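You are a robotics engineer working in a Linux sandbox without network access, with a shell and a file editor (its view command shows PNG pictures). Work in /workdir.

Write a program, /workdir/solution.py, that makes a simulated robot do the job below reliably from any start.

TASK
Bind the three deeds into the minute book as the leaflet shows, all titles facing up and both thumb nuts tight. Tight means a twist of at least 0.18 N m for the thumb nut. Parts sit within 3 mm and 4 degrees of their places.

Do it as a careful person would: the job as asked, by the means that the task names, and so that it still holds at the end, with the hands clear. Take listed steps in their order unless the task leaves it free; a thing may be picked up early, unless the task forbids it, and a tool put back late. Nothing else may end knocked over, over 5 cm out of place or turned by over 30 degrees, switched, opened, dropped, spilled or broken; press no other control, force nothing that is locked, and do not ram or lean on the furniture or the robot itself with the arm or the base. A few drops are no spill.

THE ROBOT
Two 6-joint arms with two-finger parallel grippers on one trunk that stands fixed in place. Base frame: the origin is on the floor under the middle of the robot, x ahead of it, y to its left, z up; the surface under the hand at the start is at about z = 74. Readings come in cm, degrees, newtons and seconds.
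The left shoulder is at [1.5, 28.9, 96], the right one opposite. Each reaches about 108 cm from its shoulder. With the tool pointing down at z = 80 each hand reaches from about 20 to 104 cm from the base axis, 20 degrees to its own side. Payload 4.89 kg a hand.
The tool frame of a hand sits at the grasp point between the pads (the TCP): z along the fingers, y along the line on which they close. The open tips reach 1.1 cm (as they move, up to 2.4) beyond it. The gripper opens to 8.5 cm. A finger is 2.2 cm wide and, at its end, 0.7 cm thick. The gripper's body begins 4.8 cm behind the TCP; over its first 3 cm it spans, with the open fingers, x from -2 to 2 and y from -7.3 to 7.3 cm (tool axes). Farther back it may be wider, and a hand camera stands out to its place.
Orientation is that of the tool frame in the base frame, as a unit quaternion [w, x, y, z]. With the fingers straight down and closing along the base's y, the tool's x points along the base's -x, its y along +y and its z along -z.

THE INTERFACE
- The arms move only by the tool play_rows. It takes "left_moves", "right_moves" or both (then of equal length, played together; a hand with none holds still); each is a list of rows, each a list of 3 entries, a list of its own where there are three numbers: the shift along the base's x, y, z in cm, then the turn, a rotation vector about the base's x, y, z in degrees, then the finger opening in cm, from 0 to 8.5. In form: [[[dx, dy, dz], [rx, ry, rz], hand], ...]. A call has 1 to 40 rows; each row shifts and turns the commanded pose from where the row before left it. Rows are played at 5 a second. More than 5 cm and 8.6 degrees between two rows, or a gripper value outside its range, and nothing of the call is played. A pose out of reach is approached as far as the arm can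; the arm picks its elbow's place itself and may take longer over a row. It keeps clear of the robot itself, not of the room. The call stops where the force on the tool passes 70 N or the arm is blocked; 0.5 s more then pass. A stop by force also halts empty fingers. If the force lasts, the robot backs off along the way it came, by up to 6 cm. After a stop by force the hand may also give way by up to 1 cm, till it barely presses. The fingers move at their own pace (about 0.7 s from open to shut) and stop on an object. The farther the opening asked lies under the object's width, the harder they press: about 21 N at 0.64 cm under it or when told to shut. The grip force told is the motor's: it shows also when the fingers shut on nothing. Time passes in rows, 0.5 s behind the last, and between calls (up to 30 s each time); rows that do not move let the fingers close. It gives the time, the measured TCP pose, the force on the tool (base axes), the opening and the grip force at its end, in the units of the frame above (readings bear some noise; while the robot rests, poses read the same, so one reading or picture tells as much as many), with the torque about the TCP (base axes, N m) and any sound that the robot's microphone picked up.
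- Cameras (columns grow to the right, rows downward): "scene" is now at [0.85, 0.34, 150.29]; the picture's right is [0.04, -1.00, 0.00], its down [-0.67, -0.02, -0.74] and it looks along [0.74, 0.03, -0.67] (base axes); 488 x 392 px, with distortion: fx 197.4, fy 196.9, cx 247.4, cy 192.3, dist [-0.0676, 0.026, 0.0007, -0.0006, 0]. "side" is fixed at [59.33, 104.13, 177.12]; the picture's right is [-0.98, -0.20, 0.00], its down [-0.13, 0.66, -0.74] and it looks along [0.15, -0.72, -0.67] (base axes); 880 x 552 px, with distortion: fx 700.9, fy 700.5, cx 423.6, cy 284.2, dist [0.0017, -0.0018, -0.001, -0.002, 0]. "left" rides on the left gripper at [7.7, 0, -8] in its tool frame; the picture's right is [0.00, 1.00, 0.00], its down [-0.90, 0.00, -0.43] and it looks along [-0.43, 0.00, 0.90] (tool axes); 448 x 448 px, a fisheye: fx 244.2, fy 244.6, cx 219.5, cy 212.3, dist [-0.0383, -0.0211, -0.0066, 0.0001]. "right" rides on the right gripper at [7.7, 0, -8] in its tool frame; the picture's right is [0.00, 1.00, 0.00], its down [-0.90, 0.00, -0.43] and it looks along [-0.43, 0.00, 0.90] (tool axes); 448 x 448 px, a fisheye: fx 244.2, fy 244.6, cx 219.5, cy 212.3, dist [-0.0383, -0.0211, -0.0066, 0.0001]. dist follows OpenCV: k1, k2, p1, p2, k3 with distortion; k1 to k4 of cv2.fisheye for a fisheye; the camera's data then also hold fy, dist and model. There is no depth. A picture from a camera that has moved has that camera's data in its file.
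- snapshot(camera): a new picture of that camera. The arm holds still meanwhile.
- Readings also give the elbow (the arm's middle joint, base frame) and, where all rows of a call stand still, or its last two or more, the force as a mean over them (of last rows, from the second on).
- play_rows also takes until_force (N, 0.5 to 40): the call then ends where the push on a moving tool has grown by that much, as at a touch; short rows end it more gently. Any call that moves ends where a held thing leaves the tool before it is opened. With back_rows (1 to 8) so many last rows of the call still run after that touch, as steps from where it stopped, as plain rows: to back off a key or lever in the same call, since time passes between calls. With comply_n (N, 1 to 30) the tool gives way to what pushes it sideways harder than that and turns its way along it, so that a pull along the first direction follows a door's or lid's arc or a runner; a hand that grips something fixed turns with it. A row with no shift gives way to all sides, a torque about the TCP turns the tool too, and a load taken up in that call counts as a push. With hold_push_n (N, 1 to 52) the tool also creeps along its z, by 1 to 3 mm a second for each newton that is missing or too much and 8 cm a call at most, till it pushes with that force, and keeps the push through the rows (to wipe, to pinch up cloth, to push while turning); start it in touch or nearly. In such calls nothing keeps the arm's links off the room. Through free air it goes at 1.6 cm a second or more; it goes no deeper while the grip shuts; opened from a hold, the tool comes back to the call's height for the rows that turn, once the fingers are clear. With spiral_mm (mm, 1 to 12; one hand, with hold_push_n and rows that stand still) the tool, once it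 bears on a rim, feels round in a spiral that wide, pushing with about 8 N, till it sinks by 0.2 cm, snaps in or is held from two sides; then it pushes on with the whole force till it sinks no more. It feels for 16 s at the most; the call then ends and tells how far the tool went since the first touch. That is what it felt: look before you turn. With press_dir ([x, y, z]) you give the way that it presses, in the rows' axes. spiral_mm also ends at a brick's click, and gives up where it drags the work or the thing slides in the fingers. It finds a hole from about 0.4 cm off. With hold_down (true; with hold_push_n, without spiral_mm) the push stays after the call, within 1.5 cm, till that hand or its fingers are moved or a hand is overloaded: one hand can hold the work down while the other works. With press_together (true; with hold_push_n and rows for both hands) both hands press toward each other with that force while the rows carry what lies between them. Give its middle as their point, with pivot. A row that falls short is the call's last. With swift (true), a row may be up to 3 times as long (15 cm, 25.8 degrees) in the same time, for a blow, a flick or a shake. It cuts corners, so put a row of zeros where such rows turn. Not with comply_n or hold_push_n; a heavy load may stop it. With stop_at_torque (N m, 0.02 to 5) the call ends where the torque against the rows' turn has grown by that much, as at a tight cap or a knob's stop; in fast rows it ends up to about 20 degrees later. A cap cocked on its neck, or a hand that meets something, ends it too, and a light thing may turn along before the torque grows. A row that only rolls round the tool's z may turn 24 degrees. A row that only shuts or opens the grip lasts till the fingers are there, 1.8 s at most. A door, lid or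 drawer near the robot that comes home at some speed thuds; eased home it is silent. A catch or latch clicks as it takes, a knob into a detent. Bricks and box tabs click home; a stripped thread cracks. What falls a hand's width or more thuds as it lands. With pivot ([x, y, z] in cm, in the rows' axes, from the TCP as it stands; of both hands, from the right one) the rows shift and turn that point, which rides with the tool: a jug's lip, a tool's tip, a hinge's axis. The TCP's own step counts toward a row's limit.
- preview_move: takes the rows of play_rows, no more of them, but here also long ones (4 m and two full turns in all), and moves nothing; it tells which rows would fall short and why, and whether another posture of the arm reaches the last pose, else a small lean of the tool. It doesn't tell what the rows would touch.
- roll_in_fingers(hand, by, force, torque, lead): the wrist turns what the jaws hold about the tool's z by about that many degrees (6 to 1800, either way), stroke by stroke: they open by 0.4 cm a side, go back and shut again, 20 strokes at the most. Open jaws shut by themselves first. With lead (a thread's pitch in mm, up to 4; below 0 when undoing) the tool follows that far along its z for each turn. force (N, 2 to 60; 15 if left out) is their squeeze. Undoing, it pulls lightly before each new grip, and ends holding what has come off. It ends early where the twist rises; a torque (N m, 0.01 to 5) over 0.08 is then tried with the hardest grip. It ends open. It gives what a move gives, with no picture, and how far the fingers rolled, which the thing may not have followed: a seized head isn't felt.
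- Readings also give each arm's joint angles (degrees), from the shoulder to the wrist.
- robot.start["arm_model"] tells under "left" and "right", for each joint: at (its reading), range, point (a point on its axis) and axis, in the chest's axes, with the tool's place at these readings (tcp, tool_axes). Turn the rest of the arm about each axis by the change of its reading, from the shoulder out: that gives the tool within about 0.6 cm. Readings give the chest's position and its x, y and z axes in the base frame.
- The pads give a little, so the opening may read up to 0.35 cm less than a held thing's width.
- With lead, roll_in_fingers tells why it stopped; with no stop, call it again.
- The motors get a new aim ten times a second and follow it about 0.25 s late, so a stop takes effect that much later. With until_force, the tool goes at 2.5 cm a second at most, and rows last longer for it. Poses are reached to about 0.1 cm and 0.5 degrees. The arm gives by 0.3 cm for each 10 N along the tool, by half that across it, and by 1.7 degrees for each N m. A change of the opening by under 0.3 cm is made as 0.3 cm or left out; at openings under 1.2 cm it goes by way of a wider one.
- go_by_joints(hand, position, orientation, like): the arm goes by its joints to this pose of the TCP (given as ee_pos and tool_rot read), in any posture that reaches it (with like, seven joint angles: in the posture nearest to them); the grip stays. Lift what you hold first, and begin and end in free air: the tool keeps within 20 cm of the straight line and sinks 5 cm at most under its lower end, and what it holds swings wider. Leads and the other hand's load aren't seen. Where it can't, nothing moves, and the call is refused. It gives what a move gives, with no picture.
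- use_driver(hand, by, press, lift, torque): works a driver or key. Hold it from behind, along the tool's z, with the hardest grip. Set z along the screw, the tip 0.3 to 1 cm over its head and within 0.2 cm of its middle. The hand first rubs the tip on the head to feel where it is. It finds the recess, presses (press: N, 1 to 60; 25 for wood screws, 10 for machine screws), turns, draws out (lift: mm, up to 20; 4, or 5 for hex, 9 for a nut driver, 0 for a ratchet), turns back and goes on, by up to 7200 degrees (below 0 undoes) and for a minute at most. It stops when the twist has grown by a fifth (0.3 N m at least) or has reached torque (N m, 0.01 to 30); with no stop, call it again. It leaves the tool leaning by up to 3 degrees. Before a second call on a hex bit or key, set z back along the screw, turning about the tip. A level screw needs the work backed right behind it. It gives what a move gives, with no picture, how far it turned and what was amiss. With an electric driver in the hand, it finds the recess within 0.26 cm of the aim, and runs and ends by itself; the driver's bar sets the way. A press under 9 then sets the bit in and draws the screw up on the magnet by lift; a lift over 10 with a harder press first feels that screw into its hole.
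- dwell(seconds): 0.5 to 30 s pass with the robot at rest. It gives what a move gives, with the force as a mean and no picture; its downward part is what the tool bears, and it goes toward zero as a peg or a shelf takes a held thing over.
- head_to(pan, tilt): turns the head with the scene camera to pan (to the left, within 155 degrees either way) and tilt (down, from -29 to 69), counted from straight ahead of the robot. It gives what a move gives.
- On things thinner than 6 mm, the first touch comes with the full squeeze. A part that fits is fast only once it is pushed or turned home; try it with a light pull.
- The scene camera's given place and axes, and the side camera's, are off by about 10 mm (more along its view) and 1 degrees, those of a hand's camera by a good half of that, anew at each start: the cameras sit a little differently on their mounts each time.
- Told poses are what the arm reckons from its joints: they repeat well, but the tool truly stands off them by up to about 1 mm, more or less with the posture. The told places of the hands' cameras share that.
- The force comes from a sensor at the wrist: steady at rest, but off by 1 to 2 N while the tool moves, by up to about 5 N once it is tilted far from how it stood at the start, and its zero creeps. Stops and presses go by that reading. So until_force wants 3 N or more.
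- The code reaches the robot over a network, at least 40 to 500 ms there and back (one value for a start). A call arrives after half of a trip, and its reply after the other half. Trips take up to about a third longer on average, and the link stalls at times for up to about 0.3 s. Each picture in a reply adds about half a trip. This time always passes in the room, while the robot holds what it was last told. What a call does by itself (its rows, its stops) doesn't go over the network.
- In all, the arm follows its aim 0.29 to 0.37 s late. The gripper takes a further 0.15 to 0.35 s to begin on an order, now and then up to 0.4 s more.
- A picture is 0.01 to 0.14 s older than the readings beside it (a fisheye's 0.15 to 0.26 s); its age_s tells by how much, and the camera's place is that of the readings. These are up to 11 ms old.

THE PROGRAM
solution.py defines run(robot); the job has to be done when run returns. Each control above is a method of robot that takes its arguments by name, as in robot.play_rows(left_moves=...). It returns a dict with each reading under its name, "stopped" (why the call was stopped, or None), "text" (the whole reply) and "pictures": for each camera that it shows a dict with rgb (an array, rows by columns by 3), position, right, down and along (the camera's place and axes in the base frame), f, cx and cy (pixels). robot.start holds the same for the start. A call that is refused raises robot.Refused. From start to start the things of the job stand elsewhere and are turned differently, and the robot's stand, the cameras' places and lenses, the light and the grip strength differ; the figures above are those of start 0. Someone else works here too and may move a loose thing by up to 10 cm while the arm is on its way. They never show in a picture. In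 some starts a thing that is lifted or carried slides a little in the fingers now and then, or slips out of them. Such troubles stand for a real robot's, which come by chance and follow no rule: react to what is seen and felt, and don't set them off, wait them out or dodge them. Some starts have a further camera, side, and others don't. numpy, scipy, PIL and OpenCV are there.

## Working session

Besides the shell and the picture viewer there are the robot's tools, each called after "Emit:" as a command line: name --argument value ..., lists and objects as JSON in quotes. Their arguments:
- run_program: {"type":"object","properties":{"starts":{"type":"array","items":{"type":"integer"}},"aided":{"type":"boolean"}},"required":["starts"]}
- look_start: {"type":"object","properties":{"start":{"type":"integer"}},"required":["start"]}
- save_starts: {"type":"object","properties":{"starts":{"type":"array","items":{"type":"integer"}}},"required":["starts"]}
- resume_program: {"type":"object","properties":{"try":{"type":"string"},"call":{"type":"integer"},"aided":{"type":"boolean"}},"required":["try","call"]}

Start 0 reads:
time: 0.0
left_ee_pos: [54.97, 11.05, 110.47]
left_tool_rot: [0.0, 0.0, 1.0, 0.0]
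left_contact_force: [0.0, 0.0, 0.0]
left_torque: [0.0, 0.0, 0.0]
left_finger_gap: 8.52
left_grip_force: 0.0
left_joint angles: [19.0, 9.9, 0.0, 84.8, 94.7, 90.0, 19.0]
left_elbow: [12.7, 39.01, 137.89]
right_ee_pos: [57.11, -35.49, 112.99]
right_tool_rot: [-0.001, 0.0, 1.0, 0.0]
right_contact_force: [0.0, 0.0, 0.0]
right_torque: [0.0, 0.0, 0.0]
right_finger_gap: 8.52
right_grip_force: 0.1
right_joint angles: [-7.8, 0.8, 0.0, 91.1, 91.8, 90.0, -7.9]
right_elbow: [6.7, -41.4, 138.5]
chest position: [0.02, -0.01, 95.99]
chest axes: [[1.0, 0.0001, 0.0], [-0.0001, 1.0, 0.0], [0.0, 0.0, 1.0]]
head pan, tilt: [2.1, 42.2]
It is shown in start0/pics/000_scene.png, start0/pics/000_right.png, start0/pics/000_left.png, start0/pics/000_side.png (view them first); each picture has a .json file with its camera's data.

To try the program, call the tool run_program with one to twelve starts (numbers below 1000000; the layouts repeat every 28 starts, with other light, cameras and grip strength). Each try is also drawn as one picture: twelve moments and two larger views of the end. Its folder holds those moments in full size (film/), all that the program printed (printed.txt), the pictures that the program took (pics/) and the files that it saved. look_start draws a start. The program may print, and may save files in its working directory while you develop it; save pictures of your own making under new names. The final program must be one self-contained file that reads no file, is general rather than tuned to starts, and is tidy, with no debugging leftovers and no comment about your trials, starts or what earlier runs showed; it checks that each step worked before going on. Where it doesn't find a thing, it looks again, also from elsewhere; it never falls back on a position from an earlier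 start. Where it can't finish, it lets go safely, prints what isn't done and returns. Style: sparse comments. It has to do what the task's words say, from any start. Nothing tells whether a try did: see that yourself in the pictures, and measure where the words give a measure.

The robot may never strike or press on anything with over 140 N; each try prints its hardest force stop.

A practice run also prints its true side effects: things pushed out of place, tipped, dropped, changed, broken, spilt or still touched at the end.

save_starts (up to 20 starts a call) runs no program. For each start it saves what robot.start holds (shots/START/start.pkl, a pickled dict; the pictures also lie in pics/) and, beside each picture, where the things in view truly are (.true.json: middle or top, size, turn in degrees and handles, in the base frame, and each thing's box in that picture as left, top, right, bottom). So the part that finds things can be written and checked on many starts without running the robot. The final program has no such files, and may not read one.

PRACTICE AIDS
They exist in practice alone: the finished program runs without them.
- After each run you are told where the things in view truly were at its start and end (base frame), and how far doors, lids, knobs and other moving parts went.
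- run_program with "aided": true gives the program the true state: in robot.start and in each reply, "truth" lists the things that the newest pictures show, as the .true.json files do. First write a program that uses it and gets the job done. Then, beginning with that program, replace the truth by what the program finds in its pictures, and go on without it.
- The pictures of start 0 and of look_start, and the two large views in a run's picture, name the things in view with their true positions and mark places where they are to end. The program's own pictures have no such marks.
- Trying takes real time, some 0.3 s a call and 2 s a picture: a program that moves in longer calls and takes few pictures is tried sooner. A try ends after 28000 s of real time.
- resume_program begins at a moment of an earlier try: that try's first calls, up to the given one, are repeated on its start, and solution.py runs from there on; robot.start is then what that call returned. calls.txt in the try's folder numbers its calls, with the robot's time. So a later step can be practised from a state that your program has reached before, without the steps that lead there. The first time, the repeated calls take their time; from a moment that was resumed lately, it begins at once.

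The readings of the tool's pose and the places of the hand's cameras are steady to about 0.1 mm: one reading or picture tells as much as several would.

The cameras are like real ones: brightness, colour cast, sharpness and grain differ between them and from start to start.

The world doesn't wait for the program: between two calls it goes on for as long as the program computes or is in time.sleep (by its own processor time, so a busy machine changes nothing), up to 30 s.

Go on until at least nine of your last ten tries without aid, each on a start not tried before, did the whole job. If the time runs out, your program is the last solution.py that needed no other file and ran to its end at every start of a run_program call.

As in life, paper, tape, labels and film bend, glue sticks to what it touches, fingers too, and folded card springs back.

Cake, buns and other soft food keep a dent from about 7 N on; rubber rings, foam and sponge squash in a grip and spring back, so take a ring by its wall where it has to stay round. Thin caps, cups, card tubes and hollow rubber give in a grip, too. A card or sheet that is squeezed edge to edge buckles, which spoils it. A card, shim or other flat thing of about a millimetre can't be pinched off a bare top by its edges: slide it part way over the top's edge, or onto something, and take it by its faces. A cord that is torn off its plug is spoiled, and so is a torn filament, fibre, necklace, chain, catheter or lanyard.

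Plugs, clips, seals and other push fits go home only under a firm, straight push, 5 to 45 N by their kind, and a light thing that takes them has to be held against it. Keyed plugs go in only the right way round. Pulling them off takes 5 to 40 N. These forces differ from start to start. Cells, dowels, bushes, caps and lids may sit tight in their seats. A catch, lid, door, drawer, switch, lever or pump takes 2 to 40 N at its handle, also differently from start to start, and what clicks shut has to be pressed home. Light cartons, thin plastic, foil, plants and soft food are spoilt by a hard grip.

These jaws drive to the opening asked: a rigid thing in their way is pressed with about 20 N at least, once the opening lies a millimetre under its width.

```bash
cd /workdir; ls -laR . | head -50; cat start0/pics/*.json; nproc; python3 -V; free -g
```

```text
.:
total 16
drwxr-xr-x  4 agent agent 4096 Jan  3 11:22 .
drwxr-xr-x 22 root  root  4096 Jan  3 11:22 ..
drwxr-xr-x  2 agent agent 4096 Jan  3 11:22 pics
drwxr-xr-x  3 agent agent 4096 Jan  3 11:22 start0

./pics:
total 8
drwxr-xr-x 2 agent agent 4096 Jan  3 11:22 .
drwxr-xr-x 4 agent agent 4096 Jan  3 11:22 ..

./start0:
total 12
drwxr-xr-x 3 agent agent 4096 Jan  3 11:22 .
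drwxr-xr-x 4 agent agent 4096 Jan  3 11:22 ..
drwxr-xr-x 2 agent agent 4096 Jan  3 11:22 pics

./start0/pics:
total 1568
drwxr-xr-x 2 agent agent   4096 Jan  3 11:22 .
drwxr-xr-x 3 agent agent   4096 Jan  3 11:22 ..
-rw-r--r-- 1 agent agent    272 Jan  1  1970 000_left.json
-rw-r--r-- 1 agent agent 267590 Jan  1  1970 000_left.png
-rw-r--r-- 1 agent agent    273 Jan  1  1970 000_right.json
-rw-r--r-- 1 agent agent 265364 Jan  1  1970 000_right.png
-rw-r--r-- 1 agent agent    270 Jan  1  1970 000_scene.json
-rw-r--r-- 1 agent agent 298935 Jan  1  1970 000_scene.png
-rw-r--r-- 1 agent agent    276 Jan  1  1970 000_side.json
-rw-r--r-- 1 agent agent 743071 Jan  1  1970 000_side.png
{"position": [47.33, 11.16, 118.47], "right": [0.0012, 1.0, -0.001], "down": [0.9024, -0.0007, 0.4309], "along": [0.4309, -0.0014, -0.9024], "f": 244.2, "cx": 219.5, "cy": 212.3, "fy": 244.6, "dist": [-0.0383, -0.0211, -0.0066, 0.0001], "model": "fisheye", "age_s": 0.188}{"position": [49.42, -35.49, 120.95], "right": [0.001, 1.0, -0.0006], "down": [0.9032, -0.0006, 0.4292], "along": [0.4292, -0.0009, -0.9032], "f": 244.2, "cx": 219.5, "cy": 212.3, "fy": 244.6, "dist": [-0.0383, -0.0211, -0.0066, 0.0001], "model": "fisheye", "age_s": 0.201}{"position": [0.85, 0.34, 150.29], "right": [0.0369, -0.9993, 0.0], "down": [-0.6716, -0.0248, -0.7405], "along": [0.74, 0.0273, -0.6721], "f": 197.4, "cx": 247.4, "cy": 192.3, "fy": 196.9, "dist": [-0.0676, 0.026, 0.0007, -0.0006, 0], "model": "radial", "age_s": 0.027}{"position": [59.33, 104.13, 177.12], "right": [-0.9799, -0.1994, 0.0], "down": [-0.1344, 0.6607, -0.7385], "along": [0.1473, -0.7237, -0.6742], "f": 700.9, "cx": 423.6, "cy": 284.2, "fy": 700.5, "dist": [0.0017, -0.0018, -0.001, -0.002, 0], "model": "radial", "age_s": 0.036}2
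Python 3.13.15
               total        used        free      shared  buff/cache   available
Mem:               3           0           3           0           0           3
Swap:              0           0           0
```

View /workdir/start0/pics/000_scene.png

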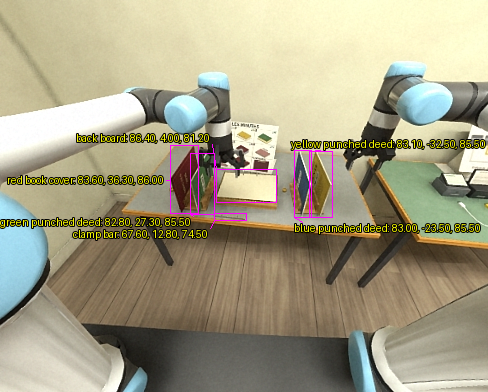

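View /workdir/start0/pics/000_right.png

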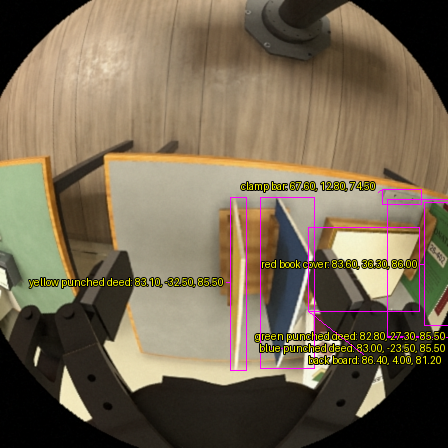

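View /workdir/start0/pics/000_left.png

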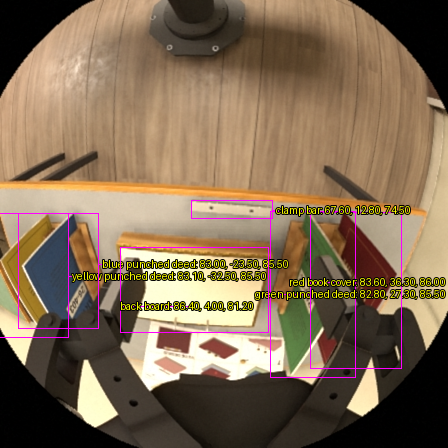

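View /workdir/start0/pics/000_side.png

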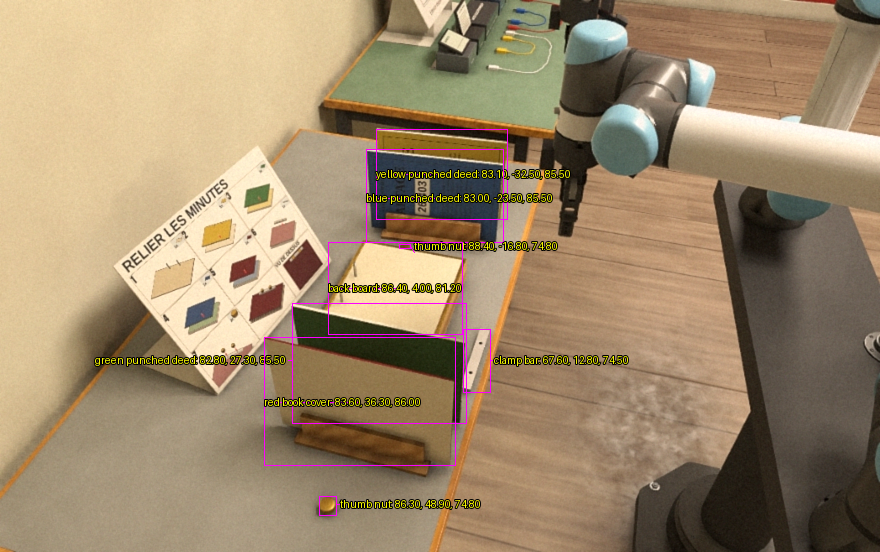

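Emit:
save_starts --starts '[0,1,2,3,4,5,6,7,8,9,10,11,12,13,14,15,16,17,18,19]'

```text
shots/0: start.pkl, pics/000_scene.true.json, pics/000_right.true.json, pics/000_left.true.json, pics/000_side.true.json
shots/1: start.pkl, pics/000_scene.true.json, pics/000_right.true.json, pics/000_left.true.json, pics/000_side.true.json
shots/2: start.pkl, pics/000_scene.true.json, pics/000_right.true.json, pics/000_left.true.json, pics/000_side.true.json
shots/3: start.pkl, pics/000_scene.true.json, pics/000_right.true.json, pics/000_left.true.json, pics/000_side.true.json
shots/4: start.pkl, pics/000_scene.true.json, pics/000_right.true.json, pics/000_left.true.json, pics/000_side.true.json
shots/5: start.pkl, pics/000_scene.true.json, pics/000_right.true.json, pics/000_left.true.json, pics/000_side.true.json
shots/6: start.pkl, pics/000_scene.true.json, pics/000_right.true.json, pics/000_left.true.json, pics/000_side.true.json
shots/7: start.pkl, pics/000_scene.true.json, pics/000_right.true.json, pics/000_left.true.json, pics/000_side.true.json
shots/8: start.pkl, pics/000_scene.true.json, pics/000_right.true.json, pics/000_left.true.json, pics/000_side.true.json
shots/9: start.pkl, pics/000_scene.true.json, pics/000_right.true.json, pics/000_left.true.json, pics/000_side.true.json
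shots/10: start.pkl, pics/000_scene.true.json, pics/000_right.true.json, pics/000_left.true.json, pics/000_side.true.json
shots/11: start.pkl, pics/000_scene.true.json, pics/000_right.true.json, pics/000_left.true.json, pics/000_side.true.json
shots/12: start.pkl, pics/000_scene.true.json, pics/000_right.true.json, pics/000_left.true.json, pics/000_side.true.json
shots/13: start.pkl, pics/000_scene.true.json, pics/000_right.true.json, pics/000_left.true.json, pics/000_side.true.json
shots/14: start.pkl, pics/000_scene.true.json, pics/000_right.true.json, pics/000_left.true.json, pics/000_side.true.json
shots/15: start.pkl, pics/000_scene.true.json, pics/000_right.true.json, pics/000_left.true.json, pics/000_side.true.json
shots/16: start.pkl, pics/000_scene.true.json, pics/000_right.true.json, pics/000_left.true.json, pics/000_side.true.json
shots/17: start.pkl, pics/000_scene.true.json, pics/000_right.true.json, pics/000_left.true.json, pics/000_side.true.json
shots/18: start.pkl, pics/000_scene.true.json, pics/000_right.true.json, pics/000_left.true.json, pics/000_side.true.json
shots/19: start.pkl, pics/000_scene.true.json, pics/000_right.true.json, pics/000_left.true.json, pics/000_side.true.json
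```

Emit:
save_starts --starts '[20,21,22,23,24,25,26,27,28,29,30,31,32,33,34,35,36,37,38,39]'

```text
shots/20: start.pkl, pics/000_scene.true.json, pics/000_right.true.json, pics/000_left.true.json, pics/000_side.true.json
shots/21: start.pkl, pics/000_scene.true.json, pics/000_right.true.json, pics/000_left.true.json, pics/000_side.true.json
shots/22: start.pkl, pics/000_scene.true.json, pics/000_right.true.json, pics/000_left.true.json, pics/000_side.true.json
shots/23: start.pkl, pics/000_scene.true.json, pics/000_right.true.json, pics/000_left.true.json, pics/000_side.true.json
shots/24: start.pkl, pics/000_scene.true.json, pics/000_right.true.json, pics/000_left.true.json, pics/000_side.true.json
shots/25: start.pkl, pics/000_scene.true.json, pics/000_right.true.json, pics/000_left.true.json, pics/000_side.true.json
shots/26: start.pkl, pics/000_scene.true.json, pics/000_right.true.json, pics/000_left.true.json, pics/000_side.true.json
shots/27: start.pkl, pics/000_scene.true.json, pics/000_right.true.json, pics/000_left.true.json, pics/000_side.true.json
shots/28: start.pkl, pics/000_scene.true.json, pics/000_right.true.json, pics/000_left.true.json, pics/000_side.true.json
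shots/29: start.pkl, pics/000_scene.true.json, pics/000_right.true.json, pics/000_left.true.json, pics/000_side.true.json
shots/30: start.pkl, pics/000_scene.true.json, pics/000_right.true.json, pics/000_left.true.json, pics/000_side.true.json
shots/31: start.pkl, pics/000_scene.true.json, pics/000_right.true.json, pics/000_left.true.json, pics/000_side.true.json
shots/32: start.pkl, pics/000_scene.true.json, pics/000_right.true.json, pics/000_left.true.json, pics/000_side.true.json
shots/33: start.pkl, pics/000_scene.true.json, pics/000_right.true.json, pics/000_left.true.json, pics/000_side.true.json
shots/34: start.pkl, pics/000_scene.true.json, pics/000_right.true.json, pics/000_left.true.json, pics/000_side.true.json
shots/35: start.pkl, pics/000_scene.true.json, pics/000_right.true.json, pics/000_left.true.json, pics/000_side.true.json
shots/36: start.pkl, pics/000_scene.true.json, pics/000_right.true.json, pics/000_left.true.json, pics/000_side.true.json
shots/37: start.pkl, pics/000_scene.true.json, pics/000_right.true.json, pics/000_left.true.json, pics/000_side.true.json
shots/38: start.pkl, pics/000_scene.true.json, pics/000_right.true.json, pics/000_left.true.json, pics/000_side.true.json
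shots/39: start.pkl, pics/000_scene.true.json, pics/000_right.true.json, pics/000_left.true.json, pics/000_side.true.json
```

```bash
cd /workdir; ls shots/0 shots/0/pics; cat shots/0/pics/000_side.true.json; echo; python3 -c "
import pickle
d=pickle.load(open('shots/0/start.pkl','rb'))
for k,v in d.items():
    if k=='pictures':
        for c,p in v.items(): print(c,{a:(b if a!='rgb' else b.shape) for a,b in p.items()})
    else: print(k,repr(v))
"; pip list 2>/dev/null
```

```text
shots/0:
pics
start.pkl

shots/0/pics:
000_left.json
000_left.png
000_left.true.json
000_right.json
000_right.png
000_right.true.json
000_scene.json
000_scene.png
000_scene.true.json
000_side.json
000_side.png
000_side.true.json
{"time_s": 0.0, "things": [{"name": "yellow punched deed", "centre": [83.1, -32.5, 85.5], "size": [29.7, 21.0, 0.6], "yaw": 1.0, "tilt": 90, "foot_top_z": [75.0, 96.0], "box": [376, 129, 507, 219]}, {"name": "green punched deed", "centre": [82.8, 27.3, 85.5], "size": [29.7, 21.0, 0.6], "yaw": 175.0, "tilt": 90, "foot_top_z": [75.0, 96.0], "box": [292, 303, 466, 423]}, {"name": "blue punched deed", "centre": [83.0, -23.5, 85.5], "size": [29.7, 21.0, 0.6], "yaw": 1.0, "tilt": 90, "foot_top_z": [75.0, 96.0], "box": [366, 149, 503, 242]}, {"name": "red book cover", "centre": [83.6, 36.3, 86.0], "size": [30.7, 22.0, 0.4], "yaw": 175.0, "tilt": 90, "foot_top_z": [75.0, 97.0], "box": [264, 337, 455, 465]}, {"name": "clamp bar", "centre": [67.6, 12.8, 74.5], "size": [16.0, 2.0, 1.0], "yaw": -95.0, "tilt": 0, "foot_top_z": [74.0, 75.0], "box": [463, 329, 490, 392]}, {"name": "thumb nut", "centre": [86.3, 48.9, 74.8], "size": [2.5, 2.5, 1.6], "yaw": -99.0, "tilt": 0, "foot_top_z": [74.0, 75.6], "box": [319, 496, 336, 515]}, {"name": "thumb nut", "centre": [88.4, -16.8, 74.8],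 "size": [2.5, 2.5, 1.6], "yaw": 90.0, "tilt": 0, "foot_top_z": [74.0, 75.6], "box": [399, 244, 410, 248]}, {"name": "back board", "centre": [86.4, 4.0, 81.2], "size": [30.7, 22.0, 4.4], "yaw": -95.0, "tilt": 0, "foot_top_z": [79.0, 83.4], "box": [328, 242, 462, 334]}]}
stopped None
text 'time: 0.0\nleft_ee_pos: [54.97, 11.05, 110.47]\nleft_tool_rot: [0.0, 0.0, 1.0, 0.0]\nleft_contact_force: [0.0, 0.0, 0.0]\nleft_torque: [0.0, 0.0, 0.0]\nleft_finger_gap: 8.52\nleft_grip_force: 0.0\nleft_joint angles: [19.0, 9.9, 0.0, 84.8, 94.7, 90.0, 19.0]\nleft_elbow: [12.7, 39.01, 137.89]\nright_ee_pos: [57.11, -35.49, 112.99]\nright_tool_rot: [-0.001, 0.0, 1.0, 0.0]\nright_contact_force: [0.0, 0.0, 0.0]\nright_torque: [0.0, 0.0, 0.0]\nright_finger_gap: 8.52\nright_grip_force: 0.1\nright_joint angles: [-7.8, 0.8, 0.0, 91.1, 91.8, 90.0, -7.9]\nright_elbow: [6.7, -41.4, 138.5]\nchest position: [0.02, -0.01, 95.99]\nchest axes: [[1.0, 0.0001, 0.0], [-0.0001, 1.0, 0.0], [0.0, 0.0, 1.0]]\nhead pan, tilt: [2.1, 42.2]'
time 0.0
left_ee_pos [54.97, 11.05, 110.47]
left_tool_rot [0.0, 0.0, 1.0, 0.0]
left_contact_force [0.0, 0.0, 0.0]
left_torque [0.0, 0.0, 0.0]
left_finger_gap 8.52
left_grip_force 0.0
left_joint angles [19.0, 9.9, 0.0, 84.8, 94.7, 90.0, 19.0]
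left_elbow [12.7, 39.01, 137.89]
right_ee_pos [57.11, -35.49, 112.99]
right_tool_rot [-0.001, 0.0, 1.0, 0.0]
right_contact_force [0.0, 0.0, 0.0]
right_torque [0.0, 0.0, 0.0]
right_finger_gap 8.52
right_grip_force 0.1
right_joint angles [-7.8, 0.8, 0.0, 91.1, 91.8, 90.0, -7.9]
right_elbow [6.7, -41.4, 138.5]
chest position [0.02, -0.01, 95.99]
chest axes [[1.0, 0.0001, 0.0], [-0.0001, 1.0, 0.0], [0.0, 0.0, 1.0]]
head pan, tilt [2.1, 42.2]
scene {'position': array([  0.85,   0.34, 150.29]), 'right': array([ 0.0369, -0.9993,  0.    ]), 'down': array([-0.6716, -0.0248, -0.7405]), 'along': array([ 0.74  ,  0.0273, -0.6721]), 'f': 197.4, 'cx': 247.4, 'cy': 192.3, 'fy': 196.9, 'dist': array([-0.0676,  0.026 ,  0.0007, -0.0006,  0.    ]), 'model': 'radial', 'age_s': 0.027, 'rgb': (392, 488, 3)}
right {'position': array([ 49.42, -35.49, 120.95]), 'right': array([ 1.e-03,  1.e+00, -6.e-04]), 'down': array([ 9.032e-01, -6.000e-04,  4.292e-01]), 'along': array([ 4.292e-01, -9.000e-04, -9.032e-01]), 'f': 244.2, 'cx': 219.5, 'cy': 212.3, 'fy': 244.6, 'dist': array([-0.0383, -0.0211, -0.0066,  0.0001]), 'model': 'fisheye', 'age_s': 0.201, 'rgb': (448, 448, 3)}
left {'position': array([ 47.33,  11.16, 118.47]), 'right': array([ 0.0012,  1.    , -0.001 ]), 'down': array([ 9.024e-01, -7.000e-04,  4.309e-01]), 'along': array([ 0.4309, -0.0014, -0.9024]), 'f': 244.2, 'cx': 219.5, 'cy': 212.3, 'fy': 244.6, 'dist': array([-0.0383, -0.0211, -0.0066,  0.0001]), 'model': 'fisheye', 'age_s': 0.188, 'rgb': (448, 448, 3)}
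side {'position': array([ 59.33, 104.13, 177.12]), 'right': array([-0.9799, -0.1994,  0.    ]), 'down': array([-0.1344,  0.6607, -0.7385]), 'along': array([ 0.1473, -0.7237, -0.6742]), 'f': 700.9, 'cx': 423.6, 'cy': 284.2, 'fy': 700.5, 'dist': array([ 0.0017, -0.0018, -0.001 , -0.002 ,  0.    ]), 'model': 'radial', 'age_s': 0.036, 'rgb': (552, 880, 3)}
arm_model {'left': {'at': [18.95, 9.88, 0.0, 84.81, 94.72, 90.03, 18.95], 'range': [[-170.0, 170.0], [-95.0, 112.0], [0.0, 0.0], [2.0, 164.0], [-66.0, 273.0], [-170.0, 170.0], [-175.0, 175.0]], 'point': [[6.0, 42.0, 0.0], [1.52, 28.95, 0.0], [1.52, 28.95, 0.0], [12.67, 38.97, 41.87], [49.62, 26.28, 38.66], [45.5, 14.27, 38.66], [54.96, 11.03, 28.67]], 'axis': [[0.0, 0.0, -1.0], [0.3247, 0.9458, 0.0], [0.0, 0.0, 0.0], [0.3247, 0.9458, 0.0], [-0.3247, -0.9458, 0.0], [0.9458, -0.3247, 0.0005], [-0.0007, -0.0003, 1.0]], 'slides': [False, False, False, False, False, False, False], 'tcp': [54.97, 11.03, 14.47], 'tool_axes': [[-1.0, 0.0, -0.0007], [0.0, 1.0, 0.0003], [0.0007, 0.0003, -1.0]]}, 'right': {'at': [-7.84, 0.8, 0.0, 91.1, 91.82, 89.96, -7.86], 'range': [[-170.0, 170.0], [-95.0, 112.0], [0.0, 0.0], [2.0, 164.0], [-66.0, 273.0], [-170.0, 170.0], [-175.0, 175.0]], 'point': [[6.0, -42.0, 0.0], [7.88, -28.33, 0.0], [7.88, -28.33, 0.0], [6.69, -41.39, 42.5], [45.5, -46.73, 41.2], [47.23, -34.15, 41.2], [57.12, -35.51, 31.18]], 'axis': [[0.0, 0.0, 1.0], [0.1364, 0.9907, 0.0], [0.0, 0.0, 0.0], [0.1364, 0.9907, 0.0], [-0.1364, -0.9907, 0.0], [-0.9907, 0.1364, 0.0014], [-0.0013, 0.0008, -1.0]], 'slides': [False, False, False, False, False, False, False], 'tcp': [57.11, -35.49, 16.98], 'tool_axes': [[-1.0, -0.0003, 0.0013], [-0.0003, 1.0, 0.0008], [-0.0013, 0.0008, -1.0]]}}
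```

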